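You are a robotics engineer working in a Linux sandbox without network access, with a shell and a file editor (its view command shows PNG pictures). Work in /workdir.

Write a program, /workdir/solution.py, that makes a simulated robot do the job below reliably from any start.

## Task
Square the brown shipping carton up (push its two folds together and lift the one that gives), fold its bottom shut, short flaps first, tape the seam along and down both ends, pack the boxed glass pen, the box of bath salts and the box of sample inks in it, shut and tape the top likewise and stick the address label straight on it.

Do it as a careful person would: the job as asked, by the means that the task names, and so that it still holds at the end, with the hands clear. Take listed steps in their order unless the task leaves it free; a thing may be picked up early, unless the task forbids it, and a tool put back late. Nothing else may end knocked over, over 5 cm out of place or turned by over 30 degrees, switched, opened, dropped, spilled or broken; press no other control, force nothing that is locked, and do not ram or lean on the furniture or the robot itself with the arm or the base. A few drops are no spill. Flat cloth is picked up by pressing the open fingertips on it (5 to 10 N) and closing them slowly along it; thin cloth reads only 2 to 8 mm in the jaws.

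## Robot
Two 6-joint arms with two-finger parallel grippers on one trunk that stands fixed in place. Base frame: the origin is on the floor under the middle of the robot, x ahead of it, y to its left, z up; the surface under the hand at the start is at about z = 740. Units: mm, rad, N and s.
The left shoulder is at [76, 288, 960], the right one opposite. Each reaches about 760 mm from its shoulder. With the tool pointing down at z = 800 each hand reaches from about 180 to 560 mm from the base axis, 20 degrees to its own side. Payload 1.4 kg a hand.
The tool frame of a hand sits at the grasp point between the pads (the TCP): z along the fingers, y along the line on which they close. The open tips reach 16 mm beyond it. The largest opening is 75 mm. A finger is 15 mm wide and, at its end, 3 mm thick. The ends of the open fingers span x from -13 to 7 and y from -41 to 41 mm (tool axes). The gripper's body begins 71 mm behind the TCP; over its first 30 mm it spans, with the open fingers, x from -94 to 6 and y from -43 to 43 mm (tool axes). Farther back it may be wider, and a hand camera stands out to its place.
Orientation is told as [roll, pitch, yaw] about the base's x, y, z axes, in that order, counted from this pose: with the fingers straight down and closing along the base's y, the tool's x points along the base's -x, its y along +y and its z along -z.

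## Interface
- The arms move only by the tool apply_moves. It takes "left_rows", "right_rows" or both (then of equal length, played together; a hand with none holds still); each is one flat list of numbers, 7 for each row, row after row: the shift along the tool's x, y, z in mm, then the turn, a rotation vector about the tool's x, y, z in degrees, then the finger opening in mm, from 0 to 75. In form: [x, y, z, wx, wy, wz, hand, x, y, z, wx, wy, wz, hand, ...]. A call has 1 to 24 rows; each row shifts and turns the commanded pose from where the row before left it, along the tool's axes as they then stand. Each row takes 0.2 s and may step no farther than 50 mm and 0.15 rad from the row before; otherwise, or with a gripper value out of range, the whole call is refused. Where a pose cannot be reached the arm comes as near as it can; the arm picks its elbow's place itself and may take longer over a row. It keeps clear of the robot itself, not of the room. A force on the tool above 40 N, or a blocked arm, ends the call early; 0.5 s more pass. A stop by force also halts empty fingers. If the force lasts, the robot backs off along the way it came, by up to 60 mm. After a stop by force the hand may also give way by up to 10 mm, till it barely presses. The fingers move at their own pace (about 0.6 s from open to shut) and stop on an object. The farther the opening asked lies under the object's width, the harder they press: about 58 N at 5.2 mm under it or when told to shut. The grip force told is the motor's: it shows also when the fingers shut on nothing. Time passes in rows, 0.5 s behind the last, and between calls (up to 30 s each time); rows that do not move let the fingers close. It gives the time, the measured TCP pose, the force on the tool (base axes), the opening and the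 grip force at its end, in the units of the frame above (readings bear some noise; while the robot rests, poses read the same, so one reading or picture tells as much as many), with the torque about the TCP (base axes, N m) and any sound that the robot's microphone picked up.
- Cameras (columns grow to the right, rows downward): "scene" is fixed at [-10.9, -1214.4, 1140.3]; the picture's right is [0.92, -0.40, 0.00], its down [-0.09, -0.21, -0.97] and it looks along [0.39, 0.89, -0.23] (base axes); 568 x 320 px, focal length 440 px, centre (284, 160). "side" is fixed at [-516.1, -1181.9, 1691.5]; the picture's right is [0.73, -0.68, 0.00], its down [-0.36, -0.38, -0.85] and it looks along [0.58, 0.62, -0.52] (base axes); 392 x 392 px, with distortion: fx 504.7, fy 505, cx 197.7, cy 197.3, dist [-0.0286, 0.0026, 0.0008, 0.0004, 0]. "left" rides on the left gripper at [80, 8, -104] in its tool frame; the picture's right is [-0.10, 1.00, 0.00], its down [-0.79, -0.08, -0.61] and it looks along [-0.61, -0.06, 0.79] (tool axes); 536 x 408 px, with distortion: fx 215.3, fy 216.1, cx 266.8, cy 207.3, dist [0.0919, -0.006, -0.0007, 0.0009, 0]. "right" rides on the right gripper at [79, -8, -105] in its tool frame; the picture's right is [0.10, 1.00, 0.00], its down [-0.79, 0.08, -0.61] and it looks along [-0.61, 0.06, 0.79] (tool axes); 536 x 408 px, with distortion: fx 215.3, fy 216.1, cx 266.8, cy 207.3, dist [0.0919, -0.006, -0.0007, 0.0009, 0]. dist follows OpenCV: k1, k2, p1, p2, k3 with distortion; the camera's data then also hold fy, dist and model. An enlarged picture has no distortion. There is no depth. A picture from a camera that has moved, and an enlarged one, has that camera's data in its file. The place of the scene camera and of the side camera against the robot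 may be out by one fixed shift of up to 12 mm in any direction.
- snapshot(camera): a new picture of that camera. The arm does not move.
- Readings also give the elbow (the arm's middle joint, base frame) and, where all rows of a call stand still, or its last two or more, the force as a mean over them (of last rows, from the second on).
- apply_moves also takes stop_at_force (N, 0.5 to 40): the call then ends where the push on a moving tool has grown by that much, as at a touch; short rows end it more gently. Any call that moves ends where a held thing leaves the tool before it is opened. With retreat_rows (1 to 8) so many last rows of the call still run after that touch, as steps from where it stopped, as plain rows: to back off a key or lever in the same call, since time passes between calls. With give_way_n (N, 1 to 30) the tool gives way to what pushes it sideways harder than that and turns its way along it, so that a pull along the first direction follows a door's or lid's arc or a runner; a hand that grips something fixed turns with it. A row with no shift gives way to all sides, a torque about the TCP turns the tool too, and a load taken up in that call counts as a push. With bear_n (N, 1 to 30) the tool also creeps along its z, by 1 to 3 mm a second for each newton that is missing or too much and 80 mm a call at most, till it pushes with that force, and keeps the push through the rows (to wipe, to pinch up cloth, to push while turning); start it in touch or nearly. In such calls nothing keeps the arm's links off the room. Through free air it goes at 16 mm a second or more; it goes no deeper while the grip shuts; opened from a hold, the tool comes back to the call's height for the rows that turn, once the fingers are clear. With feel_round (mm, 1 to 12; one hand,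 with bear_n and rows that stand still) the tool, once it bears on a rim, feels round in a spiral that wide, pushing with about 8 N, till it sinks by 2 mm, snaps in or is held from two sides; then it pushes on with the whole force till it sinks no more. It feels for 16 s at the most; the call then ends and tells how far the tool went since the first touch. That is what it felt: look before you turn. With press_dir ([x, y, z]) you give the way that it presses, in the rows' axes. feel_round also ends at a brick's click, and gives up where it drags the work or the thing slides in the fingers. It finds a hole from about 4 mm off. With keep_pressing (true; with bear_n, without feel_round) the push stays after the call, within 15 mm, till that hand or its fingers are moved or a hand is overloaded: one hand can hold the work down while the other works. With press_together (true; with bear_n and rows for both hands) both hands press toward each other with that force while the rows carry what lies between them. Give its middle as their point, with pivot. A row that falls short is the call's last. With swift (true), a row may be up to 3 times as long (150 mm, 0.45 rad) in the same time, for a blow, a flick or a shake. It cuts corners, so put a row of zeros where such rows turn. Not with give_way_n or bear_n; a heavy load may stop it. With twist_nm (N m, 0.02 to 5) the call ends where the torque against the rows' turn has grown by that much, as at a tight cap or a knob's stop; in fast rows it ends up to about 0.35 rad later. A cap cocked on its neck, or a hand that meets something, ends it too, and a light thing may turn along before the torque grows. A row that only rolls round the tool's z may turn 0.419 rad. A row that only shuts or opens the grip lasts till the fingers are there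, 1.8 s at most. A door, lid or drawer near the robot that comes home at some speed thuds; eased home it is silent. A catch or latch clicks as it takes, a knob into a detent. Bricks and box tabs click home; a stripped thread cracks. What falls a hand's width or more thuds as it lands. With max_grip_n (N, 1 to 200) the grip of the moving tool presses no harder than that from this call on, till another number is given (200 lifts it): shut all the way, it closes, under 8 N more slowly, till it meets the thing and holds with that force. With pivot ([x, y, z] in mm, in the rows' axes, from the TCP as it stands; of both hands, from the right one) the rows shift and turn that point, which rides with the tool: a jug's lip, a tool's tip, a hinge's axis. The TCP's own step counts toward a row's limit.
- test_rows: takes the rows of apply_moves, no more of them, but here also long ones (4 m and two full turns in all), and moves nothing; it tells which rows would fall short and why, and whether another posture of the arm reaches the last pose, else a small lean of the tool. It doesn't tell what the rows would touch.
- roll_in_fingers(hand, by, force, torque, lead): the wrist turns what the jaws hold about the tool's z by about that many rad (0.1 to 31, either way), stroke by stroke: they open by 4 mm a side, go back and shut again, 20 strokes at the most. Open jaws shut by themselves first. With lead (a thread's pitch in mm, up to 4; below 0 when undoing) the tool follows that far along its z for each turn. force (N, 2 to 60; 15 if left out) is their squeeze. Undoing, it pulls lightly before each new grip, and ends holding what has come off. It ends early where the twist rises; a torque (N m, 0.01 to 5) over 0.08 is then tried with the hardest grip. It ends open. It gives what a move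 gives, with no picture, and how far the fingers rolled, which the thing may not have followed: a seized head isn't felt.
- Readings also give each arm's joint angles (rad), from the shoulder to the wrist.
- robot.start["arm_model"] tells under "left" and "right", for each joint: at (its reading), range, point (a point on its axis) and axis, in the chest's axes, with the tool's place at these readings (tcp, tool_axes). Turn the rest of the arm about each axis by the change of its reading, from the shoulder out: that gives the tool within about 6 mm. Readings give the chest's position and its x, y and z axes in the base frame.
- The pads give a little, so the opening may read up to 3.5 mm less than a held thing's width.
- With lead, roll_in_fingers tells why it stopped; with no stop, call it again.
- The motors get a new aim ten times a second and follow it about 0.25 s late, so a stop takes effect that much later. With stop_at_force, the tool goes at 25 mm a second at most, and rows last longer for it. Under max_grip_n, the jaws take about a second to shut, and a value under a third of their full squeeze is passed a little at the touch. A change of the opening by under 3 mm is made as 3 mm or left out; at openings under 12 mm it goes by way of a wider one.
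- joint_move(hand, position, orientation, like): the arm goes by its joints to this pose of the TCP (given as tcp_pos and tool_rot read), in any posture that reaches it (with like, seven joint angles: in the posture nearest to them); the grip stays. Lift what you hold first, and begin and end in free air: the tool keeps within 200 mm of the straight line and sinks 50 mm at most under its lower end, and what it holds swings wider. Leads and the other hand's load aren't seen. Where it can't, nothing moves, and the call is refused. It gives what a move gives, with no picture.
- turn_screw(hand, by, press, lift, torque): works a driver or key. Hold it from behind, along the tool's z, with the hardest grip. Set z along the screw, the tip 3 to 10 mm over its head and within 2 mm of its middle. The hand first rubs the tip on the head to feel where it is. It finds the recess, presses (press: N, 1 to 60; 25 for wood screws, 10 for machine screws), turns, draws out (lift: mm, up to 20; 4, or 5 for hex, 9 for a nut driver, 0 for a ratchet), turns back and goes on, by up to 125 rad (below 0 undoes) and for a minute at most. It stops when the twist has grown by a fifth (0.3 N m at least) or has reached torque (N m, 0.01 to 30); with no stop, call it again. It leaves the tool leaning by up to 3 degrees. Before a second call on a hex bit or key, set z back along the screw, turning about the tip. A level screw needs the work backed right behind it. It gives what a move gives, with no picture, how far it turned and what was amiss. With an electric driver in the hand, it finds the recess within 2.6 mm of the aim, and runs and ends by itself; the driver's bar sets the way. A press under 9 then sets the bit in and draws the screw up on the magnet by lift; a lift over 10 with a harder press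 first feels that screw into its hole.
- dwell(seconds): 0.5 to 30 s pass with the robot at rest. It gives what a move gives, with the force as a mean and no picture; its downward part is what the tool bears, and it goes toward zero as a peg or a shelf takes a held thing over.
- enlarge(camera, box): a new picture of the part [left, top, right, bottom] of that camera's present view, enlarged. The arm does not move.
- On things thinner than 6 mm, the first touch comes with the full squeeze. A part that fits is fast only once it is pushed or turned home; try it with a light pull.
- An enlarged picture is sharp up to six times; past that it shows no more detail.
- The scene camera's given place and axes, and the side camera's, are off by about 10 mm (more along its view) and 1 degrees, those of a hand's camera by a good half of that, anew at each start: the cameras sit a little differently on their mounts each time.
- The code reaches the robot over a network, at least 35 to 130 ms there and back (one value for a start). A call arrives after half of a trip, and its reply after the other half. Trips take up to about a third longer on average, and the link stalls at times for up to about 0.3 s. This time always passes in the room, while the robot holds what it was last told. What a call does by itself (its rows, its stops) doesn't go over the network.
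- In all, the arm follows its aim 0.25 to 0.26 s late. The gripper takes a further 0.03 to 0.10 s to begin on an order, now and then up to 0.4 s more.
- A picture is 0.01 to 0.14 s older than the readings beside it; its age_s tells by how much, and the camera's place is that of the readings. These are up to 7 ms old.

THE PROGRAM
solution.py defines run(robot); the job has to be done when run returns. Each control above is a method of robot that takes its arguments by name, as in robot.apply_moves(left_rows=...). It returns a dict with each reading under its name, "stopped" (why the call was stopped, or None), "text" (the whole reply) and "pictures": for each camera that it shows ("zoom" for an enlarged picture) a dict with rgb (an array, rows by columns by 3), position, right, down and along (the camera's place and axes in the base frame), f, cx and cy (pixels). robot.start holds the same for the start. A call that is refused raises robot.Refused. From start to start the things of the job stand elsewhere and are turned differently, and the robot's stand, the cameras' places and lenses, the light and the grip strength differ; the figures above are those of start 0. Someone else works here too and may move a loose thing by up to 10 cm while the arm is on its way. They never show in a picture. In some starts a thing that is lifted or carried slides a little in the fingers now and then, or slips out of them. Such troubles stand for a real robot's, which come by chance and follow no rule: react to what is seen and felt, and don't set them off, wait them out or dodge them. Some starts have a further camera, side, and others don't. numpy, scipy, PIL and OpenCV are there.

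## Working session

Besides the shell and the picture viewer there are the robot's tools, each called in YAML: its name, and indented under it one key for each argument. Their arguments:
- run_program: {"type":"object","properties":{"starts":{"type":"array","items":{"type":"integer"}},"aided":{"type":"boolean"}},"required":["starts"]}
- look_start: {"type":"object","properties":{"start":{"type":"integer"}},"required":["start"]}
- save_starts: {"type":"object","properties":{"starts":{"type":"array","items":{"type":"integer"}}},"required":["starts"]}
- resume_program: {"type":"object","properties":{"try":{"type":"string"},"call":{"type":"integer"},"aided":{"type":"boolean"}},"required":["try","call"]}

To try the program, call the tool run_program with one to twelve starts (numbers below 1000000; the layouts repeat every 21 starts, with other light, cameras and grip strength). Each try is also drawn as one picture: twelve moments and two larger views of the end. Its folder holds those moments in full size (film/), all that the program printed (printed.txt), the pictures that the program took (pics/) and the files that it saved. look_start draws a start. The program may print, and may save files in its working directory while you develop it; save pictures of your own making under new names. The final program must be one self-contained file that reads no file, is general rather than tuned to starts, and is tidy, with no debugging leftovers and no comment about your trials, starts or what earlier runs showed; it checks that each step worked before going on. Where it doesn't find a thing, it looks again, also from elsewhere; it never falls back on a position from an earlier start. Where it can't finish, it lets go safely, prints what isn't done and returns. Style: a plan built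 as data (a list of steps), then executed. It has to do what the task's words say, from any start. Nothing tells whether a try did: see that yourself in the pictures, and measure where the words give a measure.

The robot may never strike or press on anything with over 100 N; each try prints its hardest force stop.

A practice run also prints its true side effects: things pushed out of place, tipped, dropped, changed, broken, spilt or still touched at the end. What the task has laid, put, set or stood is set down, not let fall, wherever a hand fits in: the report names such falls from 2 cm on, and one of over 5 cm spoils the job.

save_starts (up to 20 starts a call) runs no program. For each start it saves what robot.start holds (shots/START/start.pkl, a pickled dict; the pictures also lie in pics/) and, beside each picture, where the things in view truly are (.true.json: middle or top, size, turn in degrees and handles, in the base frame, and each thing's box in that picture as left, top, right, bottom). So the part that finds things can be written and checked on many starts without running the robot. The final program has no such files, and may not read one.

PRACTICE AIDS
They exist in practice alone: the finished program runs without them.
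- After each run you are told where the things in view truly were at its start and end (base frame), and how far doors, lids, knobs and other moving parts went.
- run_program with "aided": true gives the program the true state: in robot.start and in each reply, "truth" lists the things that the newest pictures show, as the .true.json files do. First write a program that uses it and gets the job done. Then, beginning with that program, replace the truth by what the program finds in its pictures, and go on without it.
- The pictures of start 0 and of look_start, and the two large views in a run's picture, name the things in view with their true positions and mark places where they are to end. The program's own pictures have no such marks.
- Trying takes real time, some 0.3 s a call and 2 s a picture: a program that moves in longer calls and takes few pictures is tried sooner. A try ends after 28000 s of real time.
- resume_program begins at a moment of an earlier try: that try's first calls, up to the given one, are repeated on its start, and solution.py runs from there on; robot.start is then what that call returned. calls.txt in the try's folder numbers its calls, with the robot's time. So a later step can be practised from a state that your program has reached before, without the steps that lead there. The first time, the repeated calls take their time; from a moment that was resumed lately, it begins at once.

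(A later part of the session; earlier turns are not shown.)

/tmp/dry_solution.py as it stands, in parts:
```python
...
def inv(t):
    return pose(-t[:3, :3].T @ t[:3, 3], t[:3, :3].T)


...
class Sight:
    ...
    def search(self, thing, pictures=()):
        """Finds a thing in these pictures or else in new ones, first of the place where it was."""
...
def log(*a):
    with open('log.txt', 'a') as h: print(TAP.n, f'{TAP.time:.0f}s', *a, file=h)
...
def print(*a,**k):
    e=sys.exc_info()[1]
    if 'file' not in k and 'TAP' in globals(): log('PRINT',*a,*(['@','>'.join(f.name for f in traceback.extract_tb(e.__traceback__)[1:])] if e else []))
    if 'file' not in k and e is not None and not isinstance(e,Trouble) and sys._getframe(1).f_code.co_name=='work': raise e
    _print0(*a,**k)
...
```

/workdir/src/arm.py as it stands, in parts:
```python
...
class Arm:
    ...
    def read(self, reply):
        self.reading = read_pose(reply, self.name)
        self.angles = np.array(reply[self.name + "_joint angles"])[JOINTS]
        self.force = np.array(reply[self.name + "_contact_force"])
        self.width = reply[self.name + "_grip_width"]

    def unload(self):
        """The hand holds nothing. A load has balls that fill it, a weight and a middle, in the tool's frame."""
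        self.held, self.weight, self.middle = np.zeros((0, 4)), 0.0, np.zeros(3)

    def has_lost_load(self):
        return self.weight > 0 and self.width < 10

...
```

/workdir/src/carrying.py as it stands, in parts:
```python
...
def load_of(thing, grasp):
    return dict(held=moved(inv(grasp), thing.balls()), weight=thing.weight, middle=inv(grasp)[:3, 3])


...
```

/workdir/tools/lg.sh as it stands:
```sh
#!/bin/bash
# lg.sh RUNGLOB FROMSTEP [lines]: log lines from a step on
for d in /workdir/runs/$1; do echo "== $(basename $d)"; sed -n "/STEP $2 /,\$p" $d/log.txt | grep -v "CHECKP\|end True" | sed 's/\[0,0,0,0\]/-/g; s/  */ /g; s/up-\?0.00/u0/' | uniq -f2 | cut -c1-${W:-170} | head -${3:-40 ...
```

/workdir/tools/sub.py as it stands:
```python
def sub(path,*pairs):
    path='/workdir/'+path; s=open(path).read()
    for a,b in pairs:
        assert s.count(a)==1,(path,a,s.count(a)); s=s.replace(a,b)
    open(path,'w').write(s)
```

```bash
cd /workdir && W=200 tools/lg.sh 084_start22 16 30; grep -n "stopped\|STOP" runs/084_start22/trace.txt | cut -c1-400 | head
```

```text
== 084_start22
562 965s STEP 16 pack the inks
566 970s seen [432.7, -167.8, 1.2] up1.00 c88.7 [90,90,90,90] [4,4,0,0] cpu1
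566 970s true [431.4, -165.0, 1.1] up1.00 c88.0 [90,90,90,90] [1,0,0,0] 
572 979s relook 1 inks [623.6 298.4] -1 err [-0.5 1. -2.5] 0.0 tilt 0 
582 990s grasp0 inks [-0. -1.3 2.4] [-0. 0.5 -0.1] w 51.3 true-old [ 0.8 -1.1 3.9] 0
583 992s >> stopped in row 5 (left hand): the held thing left the tool; the commanded pose is now the measured one []
583 992s PRINT pack the inks: a move has been stopped short @ pack>move_goods>move>take>straight
585 994s PRINT pack the inks: a hand has lost what it held @ recover>withdraw>play
592 1003s search inks [622.6 300.3] -1 err [ 0.4 2.9 -5.6] -0.1 tilt 0 
597 1011s relook 1 inks [621.6 297.8] -1 err [-0.6 0.4 -2.6] -0.2 tilt 0 
606 1020s grasp0 inks [-0.4 -0.1 1.6] [-0.1 0.4 -0.1] w 51.1 true-old [ 0.8 -0.4 4. ] 0
609 1025s grasp inks [1.3 0. 2.5] [-0.2 -4.2 -0.1] w 51.1 true-old [-0.7 1.6 -2.2] 4
614 1030s relook 0 inks [334.9 64.6] 15 err [-0.5 -1.7 -3.1] -0.4 tilt 0 
622 1042s relook 1 inks [332.6 65.6] 15 err [-2.4 -0.2 -3.5] -0.3 tilt 0 
631 1051s grasp0 inks [ 0.1 1.4 -0. ] [-0. 0.8 0. ] w 51.3 true-old [2.3 1.8 4.8] 0
634 1056s grasp inks [ 0.2 -0.1 0.2] [-0. -0.4 0.1] w 51.3 true-old [-3.7 -0.8 1.9] 24
637 1062s . lowered l[1.7 0.7 3. ] r[-0.6 3.5 1.5] | [431.3, -165.0, 1.0] up1.00 c88.0 [90,90,90,90] [1,0,0,0]
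642 1068s inside inks True [ 1.3 -19.8 62.9] -90 0
642 1068s STEP 17 fold the short flaps of the top
646 1073s seen [431.8, -165.1, 0.7] up1.00 c88.1 [90,90,90,90] [2,1,0,3] cpu1
646 1073s true [431.4, -165.0, 1.1] up1.00 c88.0 [90,90,90,90] [1,0,0,0] 
652 1085s . arrived l[-0.7 0.9 -2.5] r[-0.4 0.7 -0.8] | [431.4, -165.0, 1.1] up1.00 c88.0 [90,90,90,90] [1,0,0,0]
653 1086s . borne 0.0 [0.0, -0.0, -0.0] [-0.0, 0.0, -0.0] l[1.5 0.1 1.2] r[-2.7 0.7 -1.4] | [431.4, -165.0, 1.1] up1.00 c88.0 [90,90,90,90] [1,2,0,1]
654 1087s . borne 0.4 [0.1, -2.5, -0.8] [-0.1, 2.3, -0.8] l[ 0.3 0.1 -0.3] r[-1. 1.1 -2.7] | [431.4, -165.0, 1.1] up1.00 c88.0 [90,90,90,90] [1,10,0,8]
655 1088s . borne 0.9 [0.2, -4.9, -1.6] [-0.2, 4.5, -1.4] l[ 0.4 -2.5 0.5] r[-0.3 7.1 1.5] | [431.4, -165.0, 1.1] up1.00 c88.0 [90,90,90,90] [1,21,0,17]
656 1090s . borne 0.9 [0.2, -4.5, -1.4] [-0.2, 3.5, -1.2] l[ 1. -3. 0.8] r[-0.7 6.5 1. ] | [431.4, -165.0, 1.1] up1.00 c88.0 [90,90,90,90] [1,21,0,17]
657 1091s . borne 0.9 [0.2, -4.0, -1.3] [-0.1, 2.6, -0.9] l[ 0.6 -2.8 0.7] r[0.6 4.9 0. ] | [431.4, -165.0, 1.1] up1.00 c88.0 [90,90,90,90] [1,20,0,17]
658 1092s . borne 1.4 [0.2, -3.9, -1.7] [-0.1, 2.4, -1.0] l[ 1.3 -1.4 0.2] r[ 1.8 -1.7 -0.3] | [431.4, -165.0, 1.1] up1.00 c88.0 [90,90,90,90] [1,22,0,23]
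659 1093s . borne 1.8 [0.2, -3.5, -2.1] [-0.1, 2.6, -1.5] l[ 0.3 -0.9 0.9] r[ 2.3 -1.7 -0.7] | [431.4, -165.0, 1.0] up1.00 c88.0 [90,90,90,90] [1,29,0,29]
660 1094s . borne 2.2 [0.1, -3.2, -2.5] [-0.1, 2.6, -2.0] l[ 1.3 -0.3 2.2] r[ 2. -0.3 -1. ] | [431.4, -165.0, 1.1] up1.00 c88.0 [90,90,90,90] [1,38,0,35]
583:583 992s +1.4 straight><lambda>>_ | l [637 298 816] e[ 5.9 -0.4  2.9] 1.2d L0.1 F[-10  -1  -1] w37 stopped in row 5 (left hand): the held thing left the tool; the commanded pose is now the measured one
```

```bash
cd /workdir && python3 - <<'EOF'
exec(open('/workdir/tools/sub.py').read())
sub('src/arm.py',
('''        """The hand holds nothing. A load has balls that fill it, a weight and a middle, in the tool's frame."""
        self.held, self.weight, self.middle = np.zeros((0, 4)), 0.0, np.zeros(3)''',
'''        """The hand holds nothing. A load has balls that fill it and a middle, in the tool's frame, a weight and a thickness."""
        self.held, self.middle, self.weight, self.thickness = np.zeros((0, 4)), np.zeros(3), 0.0, 0.0'''),
('''self.weight > 0 and self.width < 10''','''self.weight > 0 and self.width < self.thickness - 11'''))
sub('src/carrying.py',('''weight=thing.weight, middle=inv(grasp)[:3, 3])''','''middle=inv(grasp)[:3, 3], weight=thing.weight, thickness=thing.width)'''))
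EOF
grep -n "weight" src/*.py | grep -v "^src/rig.py.*weight = JOINT\|^src/fit\|^src/calib" | cut -c1-170; grep -h "calib" runs/084_*/log.txt runs/082_*/log.txt| cut -c1-260; cat src/calib.py
```

```text
src/arm.py:61:        """The hand holds nothing. A load has balls that fill it and a middle, in the tool's frame, a weight and a thickness."""
src/arm.py:62:        self.held, self.middle, self.weight, self.thickness = np.zeros((0, 4)), np.zeros(3), 0.0, 0.0
src/arm.py:65:        return self.weight > 0 and self.width < self.thickness - 11
src/arm.py:122:        """What each joint bears of the weight of the arm and its load, in N m."""
src/arm.py:128:        masses = np.triu(np.ones((6, 6)), -1) * np.r_[LINK_MASSES, self.weight / 9.81]
src/arm.py:154:        motor = motor + self.bend_for(q, self.weight * Z, self.middle)
src/arm.py:188:        if self.weight:
src/arm.py:189:            qs = qs + self.bend_for(qs, self.weight * Z, self.middle)
src/carrying.py:9:    return dict(held=moved(inv(grasp), thing.balls()), middle=inv(grasp)[:3, 3], weight=thing.weight, thickness=thing.width)
src/carrying.py:111:        rig.straight({arm: at}, {arm: -(thing.weight + 1) * Z}, rows=4, at=arm.middle)
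src/handling.py:28:def fingertip_layers(points, normals, lean, weight=1.0, turns=FINE_TURNS, steady=True):
src/handling.py:36:                costs=np.where(allowed, weight * (leans / 60) ** 2, np.inf)[:, useful], links=steady or None)
src/handling.py:317:                tracks, stages, dict.fromkeys(arms, 70), [(20, 0), (16, 0), (30, 130)], weight=2, turns=COARSE_TURNS, steady=False)
src/handling.py:357:        ways = self.plan_touches(tracks, stages, leans, [(14, 0), (0, 0)], weight=4, turns=COARSE_TURNS, steady=False)
src/packing.py:58:        rig.straight({arm: way.poses[-1]}, {arm: -(thing.weight + 0.5) * Z}, rows=3, at=arm.middle)
src/rig.py:304:            away = np.abs((qs[:, None] - ends) * weight).sum(axis=2)
src/rig.py:309:            k = np.argmin((((np.array(nodes) - towards) * weight) ** 2).sum(axis=1))
src/rig.py:310:            distance = np.linalg.norm((towards - nodes[k]) * weight)
src/rig.py:330:            towards = start + (goal - start) * self.random.random() + self.random.normal(0, 0.25 + n / 1200, 6) / np.sqrt(weight)
src/things.py:13:    def __init__(self, name, colour, parts, weight, width, squeeze):
src/things.py:15:        self.weight, self.width, self.squeeze = weight, width, squeeze
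src/things.py:41:def boxed(name, colour, size, weight):
src/things.py:42:    return Thing(name, colour, [[np.multiply(size, -0.5), np.multiply(size, 0.5)]], weight, size[1], 15)
2 0s STEP 1 find the carton and calibrate the arms on it
46 102s   calib [ 450.2 -135.   -69.2] [-0.3 -0.2  0.1  1.9 -1.1  1.1  1.1 -0.1 -1.1  0.3 -0.3] [ 0.   0.  -0.2  0.4 -0.4  0.1 -1.1  0.1 -1.1 -0.1 -0.6]
2 0s STEP 1 find the carton and calibrate the arms on it
45 105s   calib [368.1 -91.  -75.9] [ 0.2  0.   0.1  1.2  0.4  1.2  0.3  1.  -0.9  0.1 -0.4] [ 0.3 -0.2  0.  -1.5 -0.6 -3.6 -0.3 -1.  -0.5 -0.1 -0.2]
2 0s STEP 1 find the carton and calibrate the arms on it
49 101s   calib [ 304.6 -240.9  -76.4] [-0.  -0.2  0.2  1.6  0.3  0.1  0.4  0.5 -1.3  0.2 -0.3] [ 0.1 -0.1 -0.   0.2 -0.3  2.3 -0.4 -0.5 -1.2  0.  -0.4]
2 0s STEP 1 find the carton and calibrate the arms on it
42 94s   calib [ 434.8 -197.  -100.2] [-0.4 -0.1  0.7  1.2 -1.3 -0.8  1.   0.   0.   0.1 -0.5] [-0.1 -0.1  0.2 -2.2 -0.6  4.7 -1.  -0.   0.3 -0.3 -0.4]
2 0s STEP 1 find the carton and calibrate the arms on it
45 96s   calib [ 489.3 -267.8  -90.8] [ 0.3  0.1 -0.5 -3.6  0.4 -1.  -0.9 -0.4 -2.4 -0.1 -0.2] [ 0.  -0.   0.7 -0.2  0.8  1.5  0.9  0.4  2.4 -0.2 -0.4]
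2 0s STEP 1 find the carton and calibrate the arms on it
51 109s   calib [ 470.9 -140.1  -81.3] [-0.4  0.1 -0.4 -0.1 -2.4  5.3  0.4  1.3  0.9  0.1 -0.2] [-0.3  0.  -0.  -6.4 -0.5 -2.5 -0.4 -1.3  1.  -0.2 -0.3]
2 0s STEP 1 find the carton and calibrate the arms on it
42 98s   calib [ 490.8 -269.   -90.9] [ 0.1  0.  -0.7 -3.9  0.1 -1.2 -0.8 -0.3 -1.9  0.2 -0.1] [-0.2 -0.1  0.5  0.2  0.7  1.8  0.8  0.3  2.2 -0.3 -0.3]
2 0s STEP 1 find the carton and calibrate the arms on it
43 90s   calib [ 472.  -138.7  -81.1] [-0.5  0.1 -0.1 -0.3 -2.2  5.5  1.3  1.2  2.1  0.1 -0.1] [-0.1 -0.3 -0.1 -6.2 -0.4 -2.5 -1.3 -1.2 -0.8  0.  -0.2]
2 0s STEP 1 find the carton and calibrate the arms on it
45 104s   calib [ 430.9 -141.2 -101.7] [ 0.8 -0.1  0.7 -1.9  3.5 -0.9 -2.2  1.1  1.2  0.1 -0.4] [ 0.2  0.4  0.4  3.3 -1.  -0.2  2.2 -1.1  2.4 -0.2 -0.4]
2 0s STEP 1 find the carton and calibrate the arms on it
42 94s   calib [ 439.  -199.7  -68.8] [-0.1 -0.4  0.4 -1.4 -0.2  0.6 -0.2  0.6 -1.1 -0.  -0.2] [-0.2  0.   0.2 -2.8 -1.9  0.7  0.2 -0.6  1.2 -0.2 -0.4]
# ----------------------------------------------------------------------------------------------------------------------
# Finding the flat carton, and calibrating the arms on it
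# ----------------------------------------------------------------------------------------------------------------------


def flat_outline():
    """The upper face's edges of the flat carton, clockwise from above, about the middle of its lower long wall."""
    def edge(*corners):
        return [[x, y, min(12.5, 7 + (x + 115) * 5.5 / 150)] for x, y in corners]
    half = [edge((-111.6, 52), (-111.6, 128)), edge((-111.6, 128), (32, 128)), edge((38, 131.4), (261.8, 131.4)),
            edge((261.8, 131.4), (261.8, 55.5)), edge((32, 128), (32, 55.5)), edge((38, 55.5), (38, 131.4))]
    return np.vstack([half, np.array(half)[:, ::-1] * [1, -1, 1]])


FLAT_OUTLINE = flat_outline()
FLAT_MIDDLE = np.array([75.0, 0, 10])


def spot_flat_carton(picture, near=None):
    """Searches a picture for the flat carton. Gives its frame and how well it fits, from 0 to 1."""
    cell = 5.0
    xs, ys = np.meshgrid(np.arange(0, 900, cell), np.arange(-800, 450, cell))
    points = np.stack([xs, ys, np.full_like(xs, TABLE + 10)], axis=-1)
    card = sample(picture.like("card"), picture.pixels(points))
    votes = ((2 * card - 1) * picture.shows(points)).astype(np.float32)
    u, v = np.meshgrid(*[np.arange(-56, 57) * cell] * 2)
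    best = (-1, None)
    for yaw in np.arange(-130, -49, 2.0):
        local = np.abs(np.stack([u, v], axis=-1) @ rot(Z, yaw)[:2, :2]) - [187, 130]
        outside = local.max(axis=-1)
        kernel = np.where(outside < 0, 1 + 2.0 * (outside > -25), -3.0 * (outside < 25)).astype(np.float32)
        score = cv2.filter2D(votes, -1, kernel / np.abs(kernel).sum(), borderType=cv2.BORDER_CONSTANT)
        allowed = (xs > 230) & (xs < 720) if near is None else np.hypot(xs - near[0], ys - near[1]) < 130
        k = np.argmax(np.where(allowed, score, -1))
        if score.flat[k] > best[0]:
            best = (score.flat[k], flat(xs.flat[k], ys.flat[k], yaw) @ pose(-FLAT_MIDDLE * [1, 1, 0]))
    return best[1], best[0]


def fit_flat_carton(picture, frame):
    """Lays the flat carton's outline on a picture. Gives its edges and its pose for the camera, or None."""
    start, x = inv(picture.frame) @ frame, np.zeros(6)
    middle = pose(FLAT_MIDDLE)

    def outline(x):
        return apply(start @ middle @ twist(x) @ inv(middle), FLAT_OUTLINE)
    for search, scale in ((16, 3), (10, 2), (7, 1), (7, 1), (3, 0.5), (2, 0.4)):
        edges = Edges(picture, picture.warmth, outline(x), search, 0.04, spacing=6, aim=search * (search < 8))
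        if search > 8:
            keep = edges.index % 6 < 4
            edges.index, edges.part, edges.normal, edges.pixels = (a[keep] for a in (edges.index, edges.part, edges.normal, edges.pixels))
        if len(edges.index) < 40:
            return None
        x, _ = solve(lambda x: edges.residuals(outline(x)), x, [20, 20, 12, 3, 3, 4], scale=scale)
    support = edges.support(outline(x))
    if support.sum() < 0.7 * edges.expected.sum() or (support >= 5).sum() < 7:
        return None
    return edges, start @ middle @ twist(x) @ inv(middle)


class Calibration:
    """Finds the errors of both arms, and where the flat carton lies, from pictures of it."""

    def __init__(self, rig):
        self.rig, self.views, self.doubtful, self.place = rig, [], False, None

    @property
    def carton(self):
        return flat(*self.place)

    def count(self, arm):
        return sum(picture.arm is arm for picture, _ in self.views)

    def camera(self, arm, bent, errors):
        return arm.base(errors) @ arm.motors.forward(arm.links(bent, errors)) @ arm.mount @ twist(errors[11:])

    def add(self, picture):
        """Takes a picture in, if it shows the carton well. Where two in a row disagree with the others, it has moved."""
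        fit = fit_flat_carton(picture, self.carton) if self.views else None
        if fit is None:
            frame, score = spot_flat_carton(picture)
            fit = fit_flat_carton(picture, frame) if score > 0.35 else None
        if fit is None:
            return
        seen = picture.frame @ fit[1]
        place = np.array([seen[0, 3], seen[1, 3], heading(seen[:, 0])])
        self.views.append((picture, fit[0]))
        if len(self.views) == 1:
            self.place = place
        if self.update() < 3:
            self.doubtful = False
            return
        self.views, self.place = (self.views[-1:], place) if self.doubtful or len(self.views) < 2 else (self.views[:-1], self.place)
        self.doubtful = not self.doubtful
        self.update()

    def misfits(self, view, errors, place):
        picture, edges = view
        return edges.residuals(apply(inv(self.camera(picture.arm, picture.bent, errors)) @ flat(*place), FLAT_OUTLINE))[::2]

    def update(self):
        """Fits all pictures anew. Gives by how many pixels the worst of them is off."""
        n, arms, cache = len(ERROR_SPREAD), self.rig.arms, {}

        def each(x):
            for k, view in enumerate(self.views):
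                errors = x[:n] if view[0].arm is arms[0] else x[n:2 * n]
                key = (k, errors.tobytes(), x[-3:].tobytes())
                if key not in cache:
                    cache[key] = self.misfits(view, errors, x[-3:])
                yield cache[key]

        x = np.concatenate([arm.errors for arm in arms] + [self.place])
        sigma, centre = np.r_[ERROR_SPREAD, ERROR_SPREAD, [100.0] * 3], np.r_[np.zeros(2 * n), self.place]
        for scale in (15, 5, 1.5):
            x, _ = solve(lambda x: np.concatenate(list(each(x))), x, sigma, centre, scale, rounds=2)
        self.place = x[-3:]
        for k, arm in enumerate(arms):
            arm.calibrate(x[k * n:(k + 1) * n])
        return max(np.median(np.abs(misfits)) for misfits in each(x))

    def pictures(self):
        """Its pictures, placed by what is known now."""
        for picture, _ in self.views:
            picture.frame = self.camera(picture.arm, picture.bent, picture.arm.errors)
        return [picture for picture, _ in self.views]

    def next_view(self, arm):
        """The free posture from which another picture of the carton tells most about this arm."""
        def slopes(bent):
            here = self.camera(arm, bent, arm.errors)
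            moves = [inv(here) @ self.camera(arm, bent, arm.errors + 0.01 * step) for step in np.diag(ERROR_SPREAD)]
            return np.array([np.r_[m[:3, 3], np.degrees(logm(m[:3, :3])) / 0.25] for m in moves]).T * 100

        known = np.eye(len(ERROR_SPREAD))
        for picture, _ in self.views:
            if picture.arm is arm:
                known += slopes(picture.bent).T @ slopes(picture.bent)
        random, middle = self.rig.random, apply(self.carton, FLAT_MIDDLE)
        eyes = random.uniform([180, middle[1] - 230, 940], [600, middle[1] + 280, 1130], (500, 3))
        qs, slack = arm.chain.inverse(arm.aimed(eyes, middle + random.normal(0, 20, eyes.shape), random.uniform(-110, 110, len(eyes)), 14))
        qs = qs[(slack > 0) & (qs[:, 2] > 0.9)]
        qs = qs[self.rig.clearance(arm, qs) > 25]
        best = (-1, None)
        for q in qs[:60]:
            corners = apply(inv(arm.chain.forward(q) @ arm.camera) @ self.carton, FLAT_OUTLINE.reshape(-1, 3))
            pixels = arm.lens.project(corners)
            if (arm.lens.inside(pixels) & (pixels[:, 1] < 290)).mean() > 0.8:
                jac = slopes(q - arm.offset(q, arm.errors))
                best = max(best, (np.linalg.slogdet(known + jac.T @ jac)[1], q), key=lambda b: b[0])
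        return best[1]
```

View /workdir/runs/084_start32/film.png

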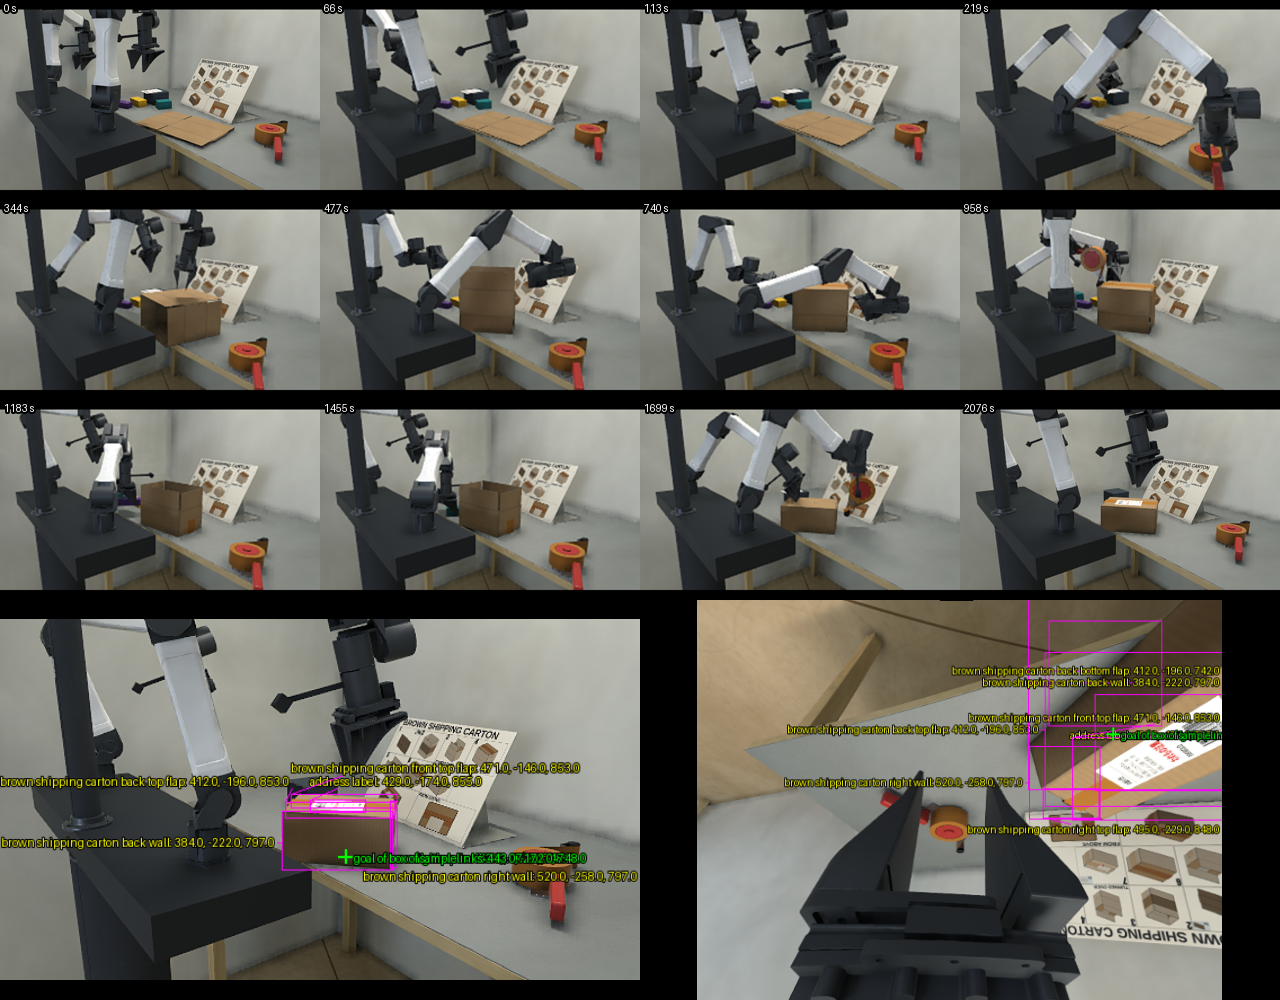

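```bash
cd /workdir && cat src/taping.py; grep -n "def taped" -A32 src/sight.py; ls runs/084_start32/cases | grep taped; ls runs/084_start32/film
```

```text
# ----------------------------------------------------------------------------------------------------------------------
# Taping a seam
# ----------------------------------------------------------------------------------------------------------------------

ROLLER, ROLLER_RADIUS = np.array([142, -49.5, 0]), 12.0
WALL_REACH, TAIL = LENGTH / 2 + BOARD + ROLLER_RADIUS, 44.0
DRAG = 2.5                                                        # N with which the running tape holds the gun back
Strip = namedtuple("Strip", "seam grasp start hold brace slopes")


def gun_at(seam, along_it, above, slope):
    """The gun's frame with its roller's axle at a place by the seam and its handle raised by a slope in degrees."""
    turned = seam[:3, :3] @ axes(-Y, X) @ rot(Z, -slope)
    return pose(apply(seam, [along_it, 0, above]) - turned @ ROLLER, turned)


def blade_reach(slope):
    """Where along the seam the roller is when the gun leans on the left wall with its blade."""
    return -LENGTH / 2 - BOARD - max(ROLLER_RADIUS, 25.5 * np.sin(np.radians(slope)) - 10 * np.cos(np.radians(slope)))


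STATIONS = [(WALL_REACH + 30, -TAIL), (WALL_REACH, -TAIL), (WALL_REACH, 0), (100, 12), (50, 12),
            (0, 12), (-50, 12), (-100, 12), (-WALL_REACH, 0), (-WALL_REACH, -TAIL), (blade_reach(50), -TAIL)]


class Taping:
    """The right hand draws the gun up the right wall, along the seam and down the left wall; the left holds the carton."""

    def __init__(self, rig, hands):
        self.rig, self.hands = rig, hands

    def plan(self, shut, grasp):
        """How to tape this carton with the gun in this grasp, or None."""
        rig, seam = self.rig, seam_of(shut)
        scene = dict(ignore=("carton", "table"), touched=[shut.boxes()] * 5, thrust=-15 * Z)
        slopes = np.arange(0, 91, 10)
        layers = [[gun_at(seam, *station, slope) @ grasp for slope in slopes] for station in STATIONS]
        costs, best = np.zeros((len(STATIONS), len(slopes))), None
        costs[:3, :-1] = costs[3, :-3] = costs[10, slopes != 50] = np.inf
        for finish in slopes[2:5]:
            costs[7:10] = np.where(slopes == finish, 0, np.inf)
            gun = rig.plan(rig.right, layers, costs, np.abs(slopes[:, None] - slopes) <= 30, ignore=("carton", "arm"), grip=22)
            if gun is None:
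                continue
            for spot in ([-40, 0, 0], [-50, 30, 0], [-50, 62, 0]):
                points = apply(seam, spot) + np.outer([25, 0, 0, 0, 0], Z)
                with rig.right.supposing(push=rig.right.bend_for(gun.qs[7], -5 * Z - DRAG * seam[:3, 0], apply(inv(grasp), ROLLER))):
                    brace = rig.plan(rig.left, **fingertip_layers(points, np.tile(Z, (5, 1)), 52), **scene, others=gun.qs[[7, 7, 8, 9, 10]], grip=0)
                if brace and (best is None or gun.cost + brace.cost + spot[1] / 10 < best[0]):
                    best = gun.cost + brace.cost + spot[1] / 10, gun, brace
        if best is None:
            return None
        _, gun, brace = best
        turns, links, leans = paired_turns([0, 180], np.arange(-56, 57, 8))
        faces = np.array([seam @ pose([-55, 0, above], axes(-Y, X)) for above in (60, 30, 0, 0, 28)])
        hold = rig.plan(rig.left, faces[:, None] @ touching(0 * Y, Y, turns), ((np.abs(leans) - 40) / 25) ** 2, links, **scene,
                        others=gun.qs[[0, 0, 2, 4, 4]], grip=75)
        return hold and Strip(seam, grasp, gun.qs[0], hold, brace, slopes[gun.picks])

    def roll(self, seam, grasp, keys, **options):
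        """Takes the roller through places, each with the gun's slope and its push along the seam and upward.

        Gives where the roller has got to, by the seam."""
        arm, at = self.rig.right, apply(inv(grasp), ROLLER)
        self.rig.straight({arm: [gun_at(seam, *key[:3]) @ grasp for key in keys]},
                          {arm: [seam[:3, :3] @ [key[3], 0, key[4]] for key in keys]}, at=at, **{"step": 8, **options})
        self.note("roller", keys[-1], apply(inv(seam) @ arm.tool, at))
        return apply(inv(seam) @ arm.tool, at)

    def stick(self, roll, along_it, above, slope):
        """Presses the roller on a wall until tape is heard to come off the roll. Gives the push that it took."""
        for push in -np.sign(along_it) * np.array([5, 6.5, 8]):
            self.rig.heard = ""
            roll([(along_it, above, slope, push, 0), (along_it, above - 8 * np.sign(push), slope, push, 0)], rows=4)
            if "rip" in self.rig.heard:
                return push
        raise Trouble("the tape does not stick")

    def tape(self, strip, shut):
        rig, (seam, grasp, _, hold, brace, slopes) = self.rig, strip
        left, right, lengthwise = rig.left, rig.right, seam[:3, 0]
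        roll = partial(self.roll, seam, grasp)
        self.hands.expect(shut)
        self.hands.go_to({left: hold}, {left: 75})
        rig.straight({left: [hold.poses[1], blend(hold.poses[1], hold.poses[2], 0.5), hold.poses[2]]}, {left: np.outer([-2, -8, -14], Z)}, rows=4)
        self.hands.place_carton(shut)
        rig.fingers({left: 44})

        roll([(WALL_REACH + 8, -TAIL - 8, 90, 0, 0)])
        rig.settle(right, at=apply(inv(grasp), ROLLER))
        rig.straight({left: hold.poses[2]}, {left: -15 * Z + 2.5 * lengthwise}, rows=2)
        roll([(WALL_REACH, -TAIL - 8, 90, 0, 0)], rows=3)
        push = self.stick(roll, WALL_REACH, -TAIL - 8, 90)
        roll([(WALL_REACH, -10, 90, push, 0)], step=5)
        for above in (-4, 0, 4, 8, 12):
            if roll([(WALL_REACH, above, 90, push, 0)], rows=2)[0] < WALL_REACH - 11:
                break
        on_top = [(*station, slope, -DRAG, -6) for station, slope in zip(STATIONS[3:8], slopes[3:8])]
        roll(on_top[:2], rows=4)
        rig.straight({left: hold.poses[3:]}, rows=3)
        rig.park(left)
        roll(on_top[2:])

        slope = slopes[9]
        self.hands.go_to({left: brace})
        rig.straight({left: brace.poses[[1, 1]]}, {left: [0 * Z, -15 * Z - 2 * lengthwise]}, rows=4)
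        self.note("braced")
        if not any(roll([(along_it, 12, slope, -0.7 * DRAG, -4.5)], rows=2)[2] < 3 for along_it in range(-108, -160, -5)):
            raise Trouble("the roller does not go over the carton's edge")
        push = self.stick(roll, -WALL_REACH, -8, slope)
        roll([(-WALL_REACH, -TAIL - 4, slope, push, 0)], step=5)
        rig.heard = ""
        for slope in (46, 52, 58):
            roll([(blade_reach(slope), -TAIL - 4, slope, 3, 0)], degrees=3)
            if "snap" in rig.heard:
                break
        roll([(blade_reach(slope) - 8, -TAIL - 4, slope, 0, 0)], rows=3)
        rig.straight({left: brace.poses[[1, 0]]}, rows=3)
        rig.park(left)
        for off in (40, 80, 130):
            if "snap" not in rig.heard:
                roll([(-WALL_REACH - off, -TAIL - 4, 72, 0, 0)], degrees=4)
        rig.straight({right: shifted(right.target, 70 * Z - 25 * lengthwise)})
221:    def taped(self, carton):
222-        """Whether tape, which is redder than the card, runs along the whole seam and down both ends."""
223-        seam = seam_of(carton)
224-        for arm in self.rig.arms:
225-            end = -arm.side * (LENGTH / 2 + BOARD)
226-            stations = np.array([[x, 0, 0] for x in np.linspace(0, 0.92 * end, 6)] + [[end, 0, -z] for z in (12, 20, 28)])
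227-            points = apply(seam, stations + np.multiply.outer([-7, 7, -48, 48], Y)[:, None])
228-            bearing, seen = heading(seam[:3, 0] * end), np.zeros(len(stations), bool)
229-            for elevations, swing in (((25, 48), 45), ((45, 62), 35), ((15, 35), 65), ((30, 70), 70)):
230-                picture = self.rig.watch(arm, points[:, 2:].reshape(-1, 3), (190, 330), elevations, (bearing - swing, bearing + swing))
231-                redness = sample(cv2.blur(picture.tint[..., 0], (3, 3)), picture.pixels(points))
232-                seen |= picture.shows(points).all(axis=0) & (redness[:2].min(axis=0) > redness[2:].mean(axis=0) + 0.045)
233-                if seen.all():
234-                    break
235-            if seen.sum() < len(seen) - 1:
236-                return False
237-        return True
238-
239-    def inside(self, arm, thing, carton):
240-        """Whether a thing shows through the carton's opening."""
241-        picture, mouth = self.rig.look(arm), seam_of(carton)
242-        v, u = np.nonzero((picture.like(thing.colour) > 0.5) & ~picture.hidden)
243-        if len(u) < 150:
244-            return False
245-        places = apply(inv(mouth), picture.on_plane(np.column_stack([u, v]), thing.frame[2, 3] + thing.size[2] / 2))
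246-        return (np.abs(places[:, :2]) < [LENGTH / 2, WIDTH / 2]).all(axis=1).sum() > 150
0392_taped.pkl
0502_taped.pkl
0594_taped.pkl
1093_taped.pkl
1181_taped.pkl
00_0s.png
01_66s.png
02_113s.png
03_219s.png
04_344s.png
05_477s.png
06_740s.png
07_958s.png
08_1183s.png
09_1455s.png
10_1699s.png
11_2076s.png
```

```bash
cd /workdir && awk '/STEP 12/,/STEP 13/' runs/084_start32/log.txt | tr -s ' ' | cut -c1-210 | grep -v "^$" | head -90
```

```text
312 564s STEP 12 tape the bottom
318 575s relook 0 tape gun [ 385.9 -621. ] 34 err [ 0.6 -12.3 3.2] 0.6 tilt 0 BAD
321 577s relook 1 tape gun [ 385.6 -620.7] 34 err [ 0.6 -11.8 2.9] 0.6 tilt 0 BAD
327 584s grasp0 tape gun [-0.2 0.6 -1.4] [ 0. -1.1 0.1] w 21.9 true-old [-6.6 9.7 -1.7] 0
329 586s grasp tape gun [-0.2 -0.1 -0.4] [-0.1 -0.6 0.2] w 21.9 true-old [-8.1 8.7 -2.3] 1
332 594s grasp tape gun [1.5 0.2 3.3] [-0. -0.9 -0. ] w 21.9 true-old [-2.8 1.8 -2. ] 96
338 602s . arrived l[-0.4 -1.6 -1.8] r[ 0.1 -2.2 6.1] | [436.7, -162.3, 42.2] up-1.00 c91.0 [53,92,53,89] [0,0,1,0]
341 608s . roller [138.5, -52.0, 90.0, 0.0, 0.0] [142.6, 3.4, -46.9] l[-4.7 4.6 -4.5] r[ 0.9 -0.4 6. ] | [433.2, -165.8, 42.2] up-1.00 c91.0 [90,92,90,90] [0,0,-2,0]
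346 612s . roller [130.5, -52.0, 90.0, 0.0, 0.0] [135.0, 2.3, -48.0] l[-3.4 3.6 -3.6] r[ 1.8 -1. 4.6] | [433.3, -165.8, 42.2] up-1.00 c91.0 [90,92,90,91] [0,0,-2,0]
347 615s >> ['heard: rip']
347 615s . roller [130.5, -44.0, 90.0, -5.0, 0.0] [129.5, 0.6, -44.2] l[-3.6 3.8 -3.7] r[-0.2 0.3 -0.3] | [433.3, -165.8, 42.2] up-1.00 c91.0 [90,92,90,91] [0,0,-2,0]
348 617s >> ['heard: rip']
348 617s . roller [130.5, -10.0, 90.0, -5.0, 0.0] [128.6, 1.5, -11.0] l[-3.3 3.4 -3. ] r[ 0.1 1.4 -1.1] | [433.3, -165.8, 42.2] up-1.00 c91.0 [90,92,90,91] [0,0,-2,0]
349 618s . roller [130.5, -4.0, 90.0, -5.0, 0.0] [128.8, 1.7, -4.4] l[-3.3 3.4 -3. ] r[ 0.1 1.5 -0.4] | [433.3, -165.8, 42.2] up-1.00 c91.0 [90,92,90,91] [0,0,-2,0]
350 619s >> ['heard: rip']
350 619s . roller [130.5, 0.0, 90.0, -5.0, 0.0] [120.8, 5.0, 8.7] l[-3. 3.6 -3. ] r[-2.8 7.4 8.5] | [433.3, -165.8, 42.2] up-1.00 c91.0 [90,92,90,91] [0,0,-2,0]
351 620s . roller [130.5, 4.0, 90.0, -5.0, 0.0] [74.4, -0.7, 13.0] l[-3. 3.6 -3. ] r[-19.3 26.9 2.7] | [433.4, -165.8, 42.2] up-1.00 c91.0 [90,92,90,91] [0,0,-2,0]
352 623s >> ['heard: rip, rip']
352 623s . roller [50.0, 12.0, 70.0, -2.5, -6.0] [30.5, 0.8, 11.3] l[-2.8 3.4 -2.9] r[-8.9 8.2 0.6] | [433.4, -165.8, 42.2] up-1.00 c91.0 [90,92,90,91] [0,0,-2,0]
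356 633s >> ['heard: rip, snap']
356 633s . roller [-100.0, 12.0, 40.0, -2.5, -6.0] [-125.1, 13.1, 9.6] l[-1.5 0. -0.1] r[-8.6 13.4 6. ] | [422.4, -157.2, 42.1] up-0.99 c91.0 [90,92,90,91] [2,0,0,0]
361 640s . arrived l[ 0.5 0.4 -0.9] r[-8.6 14.3 6. ] | [422.3, -157.2, 42.1] up-0.99 c91.0 [90,92,90,91] [2,0,0,0]
362 643s . braced l[ 8.9 -1.5 -1. ] r[-8.5 14.2 6.1] | [429.8, -161.5, 42.2] up-1.00 c91.0 [90,92,90,91] [2,0,0,0]
363 644s . roller [-108.0, 12.0, 40.0, -1.8, -4.5] [-138.7, 9.4, -5.0] l[ 8.7 -0.5 -3.5] r[-10.1 14.4 -6.2] | [431.2, -160.0, 44.5] up-1.00 c91.0 [90,92,90,91] [2,0,0,0]
364 646s . roller [-130.5, -16.0, 40.0, 5.0, 0.0] [-134.0, 2.3, -13.9] l[ 8.7 -0.5 -3.5] r[-1.6 1.2 3.7] | [431.2, -160.0, 44.5] up-1.00 c91.0 [90,92,90,91] [2,0,0,0]
365 648s . roller [-130.5, -16.0, 40.0, 6.5, 0.0] [-132.8, 1.3, -13.0] l[ 9.2 -0.5 -3.6] r[-1.8 0.7 3.8] | [431.2, -160.0, 44.5] up-1.00 c91.0 [90,92,90,91] [2,0,0,0]
366 651s . roller [-130.5, -16.0, 40.0, 8.0, 0.0] [-131.2, 0.8, -12.7] l[ 9.2 -0.5 -3.6] r[-1.2 -0. 3.5] | [431.3, -160.3, 44.7] up-1.00 c91.0 [90,92,90,90] [2,0,0,0]
366 651s PRINT tape the bottom: the tape does not stick @ tape>tape>stick
374 667s grasp tape gun [0.2 0.3 0.6] [ 0.1 -0.2 0. ] w 21.9 true-old [-9.3 7.5 -1.6] 3
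380 673s relook 1 tape gun [ 385.9 -622. ] 33 err [ 0.1 -11.6 3. ] 0.6 tilt 0 BAD
384 679s seen [470.4, -204.1, 52.6] up-1.00 c92.5 [90,90,90,90] [2,1,2,-1] cpu1
384 679s true [470.9, -202.1, 51.9] up-1.00 c91.0 [90,92,90,90] [1,0,0,0] 
392 686s taped False
404 700s seen [474.5, -201.3, 52.2] up-1.00 c91.6 [110,90,98,90] [2,1,5,0] cpu3
404 700s true [470.8, -202.2, 51.9] up-1.00 c91.0 [90,92,90,90] [1,0,0,0] BAD
410 716s . arrived l[-0.5 -0.1 -0.4] r[ 0.6 -0.4 1.4] | [470.8, -202.2, 51.9] up-1.00 c91.0 [90,92,90,90] [1,0,0,0]
411 717s . borne 0.0 [0.0, 0.0, 0.0] [0.0, 0.0, 0.0] l[-1.6 -1.3 1. ] r[ 1.1 -2.3 -0.4] | [472.4, -200.5, 52.4] up-1.00 c91.0 [90,92,90,90] [1,0,0,0]
412 718s . borne 0.5 [0.1, 0.1, 0.0] [0.3, 0.3, 0.0] l[-1.9 0.8 -9.1] r[-1. -0.3 -2.9] | [477.4, -193.2, 49.9] up-1.00 c91.0 [90,92,90,90] [1,0,0,0]
413 719s . borne 1.0 [0.1, 0.1, 0.0] [0.6, 0.6, 0.0] l[-1.7 -0.4 -6. ] r[-0.4 0.9 -2.2] | [481.2, -187.6, 47.5] up-1.00 c91.0 [90,92,90,90] [1,0,0,0]
413 719s . pushed l[-1.7 -0.4 -6. ] r[-0.4 0.9 -2.2] | [481.2, -187.6, 47.5] up-1.00 c91.0 [90,92,90,90] [1,0,0,0]
418 730s seen [484.0, -188.6, 47.5] up-1.00 c91.7 [111,90,99,90] [1,3,2,1] cpu1
418 730s true [481.1, -187.6, 47.5] up-1.00 c91.0 [90,92,90,90] [1,0,0,0] BAD
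424 742s . arrived l[ 0.2 -0.8 1.4] r[-0.1 0.1 -0.4] | [481.1, -187.6, 47.5] up-1.00 c91.0 [90,92,90,90] [1,0,0,0]
425 744s . borne 0.0 [0.0, 0.0, 0.0] [0.0, 0.0, 0.0] l[-1.2 -0.3 -1. ] r[-2.9 0. -8.9] | [482.8, -188.9, 47.4] up-1.00 c91.0 [90,92,90,90] [1,0,0,0]
426 745s . borne 0.5 [0.2, -0.2, 0.0] [0.3, -0.3, 0.0] l[-1.7 -0.2 -3.6] r[-0.8 -2.3 -5.8] | [473.2, -181.6, 45.7] up-1.00 c91.0 [90,92,90,90] [1,0,0,0]
427 746s . borne 1.0 [0.4, -0.4, 0.0] [0.2, -0.2, 0.0] l[-1.1 0.2 -3.1] r[-1.1 -3.4 -6.9] | [463.0, -172.5, 43.2] up-1.00 c91.0 [90,92,90,90] [1,0,0,0]
428 747s . borne 1.5 [0.6, -0.6, 0.0] [-0.1, 0.1, 0.0] l[-0.6 0.5 -3.1] r[-0.5 -4.1 -6. ] | [453.8, -163.5, 40.3] up-1.00 c91.0 [90,92,90,90] [1,0,0,0]
429 748s . borne 2.0 [0.7, -0.8, 0.0] [-0.4, 0.5, 0.0] l[-0.5 1.1 -3.8] r[ 0.9 -4.8 -5.5] | [444.4, -154.2, 38.1] up-1.00 c91.0 [90,92,90,90] [1,0,0,0]
430 749s . borne 2.0 [0.9, -1.1, 0.0] [-1.0, 1.2, 0.0] l[-1.3 1.2 -2.5] r[-0.8 -3.3 -5.9] | [443.1, -153.7, 37.7] up-1.00 c91.0 [90,92,90,90] [1,0,0,0]
431 750s . borne 2.0 [1.2, -1.4, 0.0] [-1.2, 1.5, 0.0] l[-1.4 1.3 -2.9] r[-0.8 -3.3 -5.7] | [443.1, -153.5, 37.6] up-1.00 c91.0 [90,92,90,90] [1,0,0,0]
432 751s . borne 2.0 [1.5, -1.8, 0.0] [-1.5, 1.8, 0.0] l[-0.1 2.3 -2.9] r[-1.2 -2.6 -5.9] | [443.5, -153.0, 37.4] up-1.00 c91.0 [90,92,90,90] [1,0,0,0]
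432 751s . pushed l[-0.1 2.3 -2.9] r[-1.2 -2.6 -5.9] | [443.5, -153.0, 37.4] up-1.00 c91.0 [90,92,90,90] [1,0,0,0]
437 758s seen [445.1, -153.5, 37.6] up-1.00 c90.6 [111,90,98,90] [0,3,4,1] cpu1
437 758s true [442.6, -152.7, 37.3] up-1.00 c91.0 [90,92,90,90] [1,0,0,0] BAD
443 770s relook 1 tape gun [ 386.5 -622.4] 33 err [ 0.4 -12.3 2.7] 0.6 tilt 0 BAD
452 779s grasp0 tape gun [ 0.8 -0.3 -1.1] [-0.1 -1.2 -0.1] w 21.9 true-old [-6.5 10.3 -1.5] 0
454 781s grasp tape gun [-0. 0.2 -1.1] [ 0. -0.7 -0. ] w 21.9 true-old [-6.8 10.3 -1.2] 0
457 789s grasp tape gun [-0.6 0.3 -1.3] [-0. -1.2 0.1] w 21.9 true-old [-4.6 1.5 -2.6] 92
460 795s . arrived l[-0.5 0.4 -0.5] r[0. 1.6 6.1] | [442.6, -152.6, 37.3] up-1.00 c91.0 [90,92,90,90] [1,0,0,0]
463 800s . roller [138.5, -52.0, 90.0, 0.0, 0.0] [142.2, 4.5, -47.4] l[-4. 0. -4.] r[1. 0.6 5.6] | [445.1, -155.2, 37.1] up-1.00 c91.0 [90,92,90,90] [1,0,0,0]
467 804s . roller [130.5, -52.0, 90.0, 0.0, 0.0] [133.4, 3.0, -49.8] l[-0.4 -4.8 -3.9] r[0.8 0. 3. ] | [445.1, -155.2, 37.1] up-1.00 c91.0 [90,92,90,90] [1,0,0,0]
468 806s >> ['heard: rip']
468 806s . roller [130.5, -44.0, 90.0, -5.0, 0.0] [127.4, 0.6, -46.6] l[ 0.4 -5.7 -2.9] r[-1.8 1.9 -2.6] | [442.8, -153.9, 37.0] up-1.00 c91.0 [90,92,90,90] [1,0,0,0]
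469 808s >> ['heard: rip, rip']
469 808s . roller [130.5, -10.0, 90.0, -5.0, 0.0] [121.7, -0.5, -13.0] l[ 0.5 -5.8 -3.8] r[-3.4 4.5 -3.7] | [438.0, -151.2, 35.7] up-1.00 c91.0 [90,92,90,90] [1,0,0,0]
470 810s . roller [130.5, -4.0, 90.0, -5.0, 0.0] [121.8, -0.3, -7.0] l[ 0.5 -5.8 -3.8] r[-3.3 4.4 -3.8] | [437.8, -151.1, 35.7] up-1.00 c91.0 [90,92,90,90] [1,0,0,0]
471 810s . roller [130.5, 0.0, 90.0, -5.0, 0.0] [121.1, -1.0, -4.2] l[ 0.5 -5.8 -3.8] r[-3.4 4.5 -5.1] | [437.5, -150.8, 35.7] up-1.00 c91.0 [90,92,90,90] [1,0,0,0]
472 812s . roller [130.5, 4.0, 90.0, -5.0, 0.0] [120.6, -1.0, 1.4] l[ 0.8 -6.1 -3.5] r[-4.7 4.8 -3.3] | [437.2, -150.5, 35.7] up-1.00 c91.0 [90,92,90,90] [1,0,0,0]
473 813s >> ['heard: rip']
473 813s . roller [130.5, 8.0, 90.0, -5.0, 0.0] [114.5, 2.9, 9.5] l[ 0.5 -5.8 -4.3] r[-4.7 9.2 0.4] | [438.7, -151.1, 35.5] up-1.00 c91.0 [90,92,90,90] [1,0,0,0]
474 815s >> ['heard: rip']
474 815s . roller [50.0, 12.0, 60.0, -2.5, -6.0] [32.2, 6.8, 12.5] l[ 0.5 -5.8 -4.3] r[-7.1 9.9 3.1] | [438.7, -151.2, 35.5] up-1.00 c91.0 [90,92,90,90] [1,0,0,0]
475 817s >> ['left hand out of reach, approached as far as the arm can: row 3 (row 3: the arm would meet the other arm; short by 24.0 mm and 0.07 rad)']
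475 817s PRINT tape the bottom: a move has been stopped short @ tape>tape>straight
477 819s >> ['left hand out of reach, approached as far as the arm can: row 1 (row 1: the arm would meet the other arm; short by 35.0 mm and 0.105 rad)']
478 820s >> ['left hand out of reach, approached as far as the arm can: row 1 (row 1: the arm would meet the other arm; short by 32.0 mm and 0.087 rad)']
481 828s >> ['heard: snap']
483 830s grasp tape gun [-0.1 0.3 -1. ] [-0. -0.8 0. ] w 21.9 true-old [-6.9 9.6 -1.9] 1
489 837s relook 1 tape gun [ 386.7 -619.3] 33 err [ 1.1 -11.5 2.1] 0.3 tilt 0 BAD
494 845s seen [441.3, -152.5, 36.4] up-1.00 c90.9 [90,90,90,90] [0,3,4,-2] cpu1
494 845s true [438.7, -151.2, 35.6] up-1.00 c91.0 [90,92,90,90] [1,0,0,0] 
502 851s taped False
515 872s seen [440.0, -152.7, 36.4] up-1.00 c90.6 [103,90,109,90] [0,2,2,2] cpu3
515 872s true [438.7, -151.2, 35.6] up-1.00 c91.0 [90,92,90,90] [1,0,0,0] BAD
524 891s relook 1 tape gun [ 386.5 -619.6] 33 err [ 0.7 -11.6 2.4] 0.1 tilt 0 BAD
533 900s grasp0 tape gun [-0.5 -0.1 -1.1] [-0.1 -0.9 0.2] w 21.9 true-old [-6.4 9.5 -1.2] 0
535 902s grasp tape gun [-0.2 -0.1 -0.5] [-0.1 -0.5 0.1] w 21.9 true-old [-6.8 9. -1.4] 0
538 910s grasp tape gun [-0.8 0.1 -0.4] [-0.1 -0.5 0.3] w 21.9 true-old [-3.7 3.3 -1.4] 92
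542 916s . arrived l[ 0.2 -0.9 0.2] r[-0.9 -0.2 5.3] | [438.7, -151.2, 35.6] up-1.00 c91.0 [90,92,90,90] [1,0,0,0]
545 922s . roller [138.5, -52.0, 90.0, 0.0, 0.0] [142.7, 3.6, -48.6] l[-3.2 -1.5 -4.3] r[-0.3 -0.3 4.6] | [442.0, -155.0, 35.7] up-1.00 c91.0 [90,92,90,90] [1,0,0,0]
```

```bash
cd /workdir && python3 - <<'EOF'
import glob,re
for f in sorted(glob.glob('runs/08[24]_*/log.txt')+glob.glob('runs/076_*/log.txt')):
    row=[]
    for l in open(f):
        m=re.search(r'roller \[(.*?)\] \[(.*?)\]',l)
        if m:
            k=[float(x) for x in m[1].split(',')]; g=[float(x) for x in m[2].split(',')]
            if k[0]==138.5:
                if row: print(f[5:17],' '.join(row))
                row=[]
            if k[0]==130.5 and k[1]>=0: row.append(f"{g[0]:.0f}")
            if k[0] in(50,-100): row.append(f"| {k[0]:.0f}@{k[2]:.0f}:{g[0]-k[0]:.0f},{g[1]:.0f}")
            if -160<k[0]<-107 and k[1]==12: row.append(f"({k[0]:.0f}:{g[0]:.0f},{g[2]:.0f})")
        elif row and 'snap' in l: row.append('SNAP')
    if row: print(f[5:17],' '.join(row))
EOF
```

```text
076_start5/l 126 126 121 109 | 50@70:8,-4 | -100@40:10,-7 (-110:-101,14) (-116:-106,13) (-121:-111,13) (-126:-116,13) (-131:-120,13) (-136:-122,14) SNAP
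076_start7/l 127 128 117 | 50@70:9,-4 SNAP
076_start7/l 125 125 125 116 | 50@70:11,-1 | -100@40:14,-7 SNAP
082_start1/l 125 120 82 | 50@70:-20,6 | -100@40:-20,16 (-108:-136,2) SNAP
082_start1/l 125 112 | 50@70:-18,6 | -100@40:-21,16 SNAP (-108:-134,-10) SNAP
082_start1/l 126 119 | 50@70:-18,5 | -100@40:-20,13 (-108:-134,-1) SNAP
082_start2/l 104 | 50@70:-23,0 | -100@40:-35,10 (-108:-137,-12) SNAP
082_start2/l 82 | 50@60:-24,6 | -100@30:-34,7 (-108:-138,-10) SNAP
082_start8/l 121 80 | 50@70:-20,4 | -100@40:-20,13 (-108:-135,-1) SNAP
082_start8/l 120 92 | 50@70:-18,2 | -100@40:-22,11 (-108:-135,-3) SNAP
084_start13/ 124 121 94 | 50@70:-24,1 | -100@40:-20,13 (-108:-134,-4) SNAP
084_start13/ 82 | 50@60:-22,7 | -100@30:-19,13 (-108:-134,-3) SNAP
084_start14/ 88 | 50@70:-22,3 | -100@40:-32,11 (-108:-133,-15) SNAP
084_start16/ 119 | 50@70:-22,0 | -100@40:-28,13 (-108:-132,-12) SNAP
084_start16/ 120 82 | 50@70:-21,3 | -100@40:-33,13 (-108:-133,-12) SNAP
084_start22/ 106 | 50@70:-22,1 | -100@40:-31,13 (-108:-132,-13) SNAP
084_start22/ 116 | 50@70:-24,3 | -100@40:-36,9 (-108:-136,-12) SNAP
084_start32/ 121 74 | 50@70:-20,1 SNAP | -100@40:-25,13 (-108:-139,-5)
084_start32/ 121 121 114 | 50@60:-18,7 SNAP
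084_start32/ 124 124 120 74 | 50@70:-20,5 | -100@40:-27,14 (-108:-135,-15) SNAP
084_start32/ 128 118 | 50@70:-17,6 SNAP | -100@40:-34,13 (-108:-137,-15) SNAP
084_start32/ 117 | 50@70:-19,4 | -100@40:-35,10 (-108:-135,-13) SNAP
```

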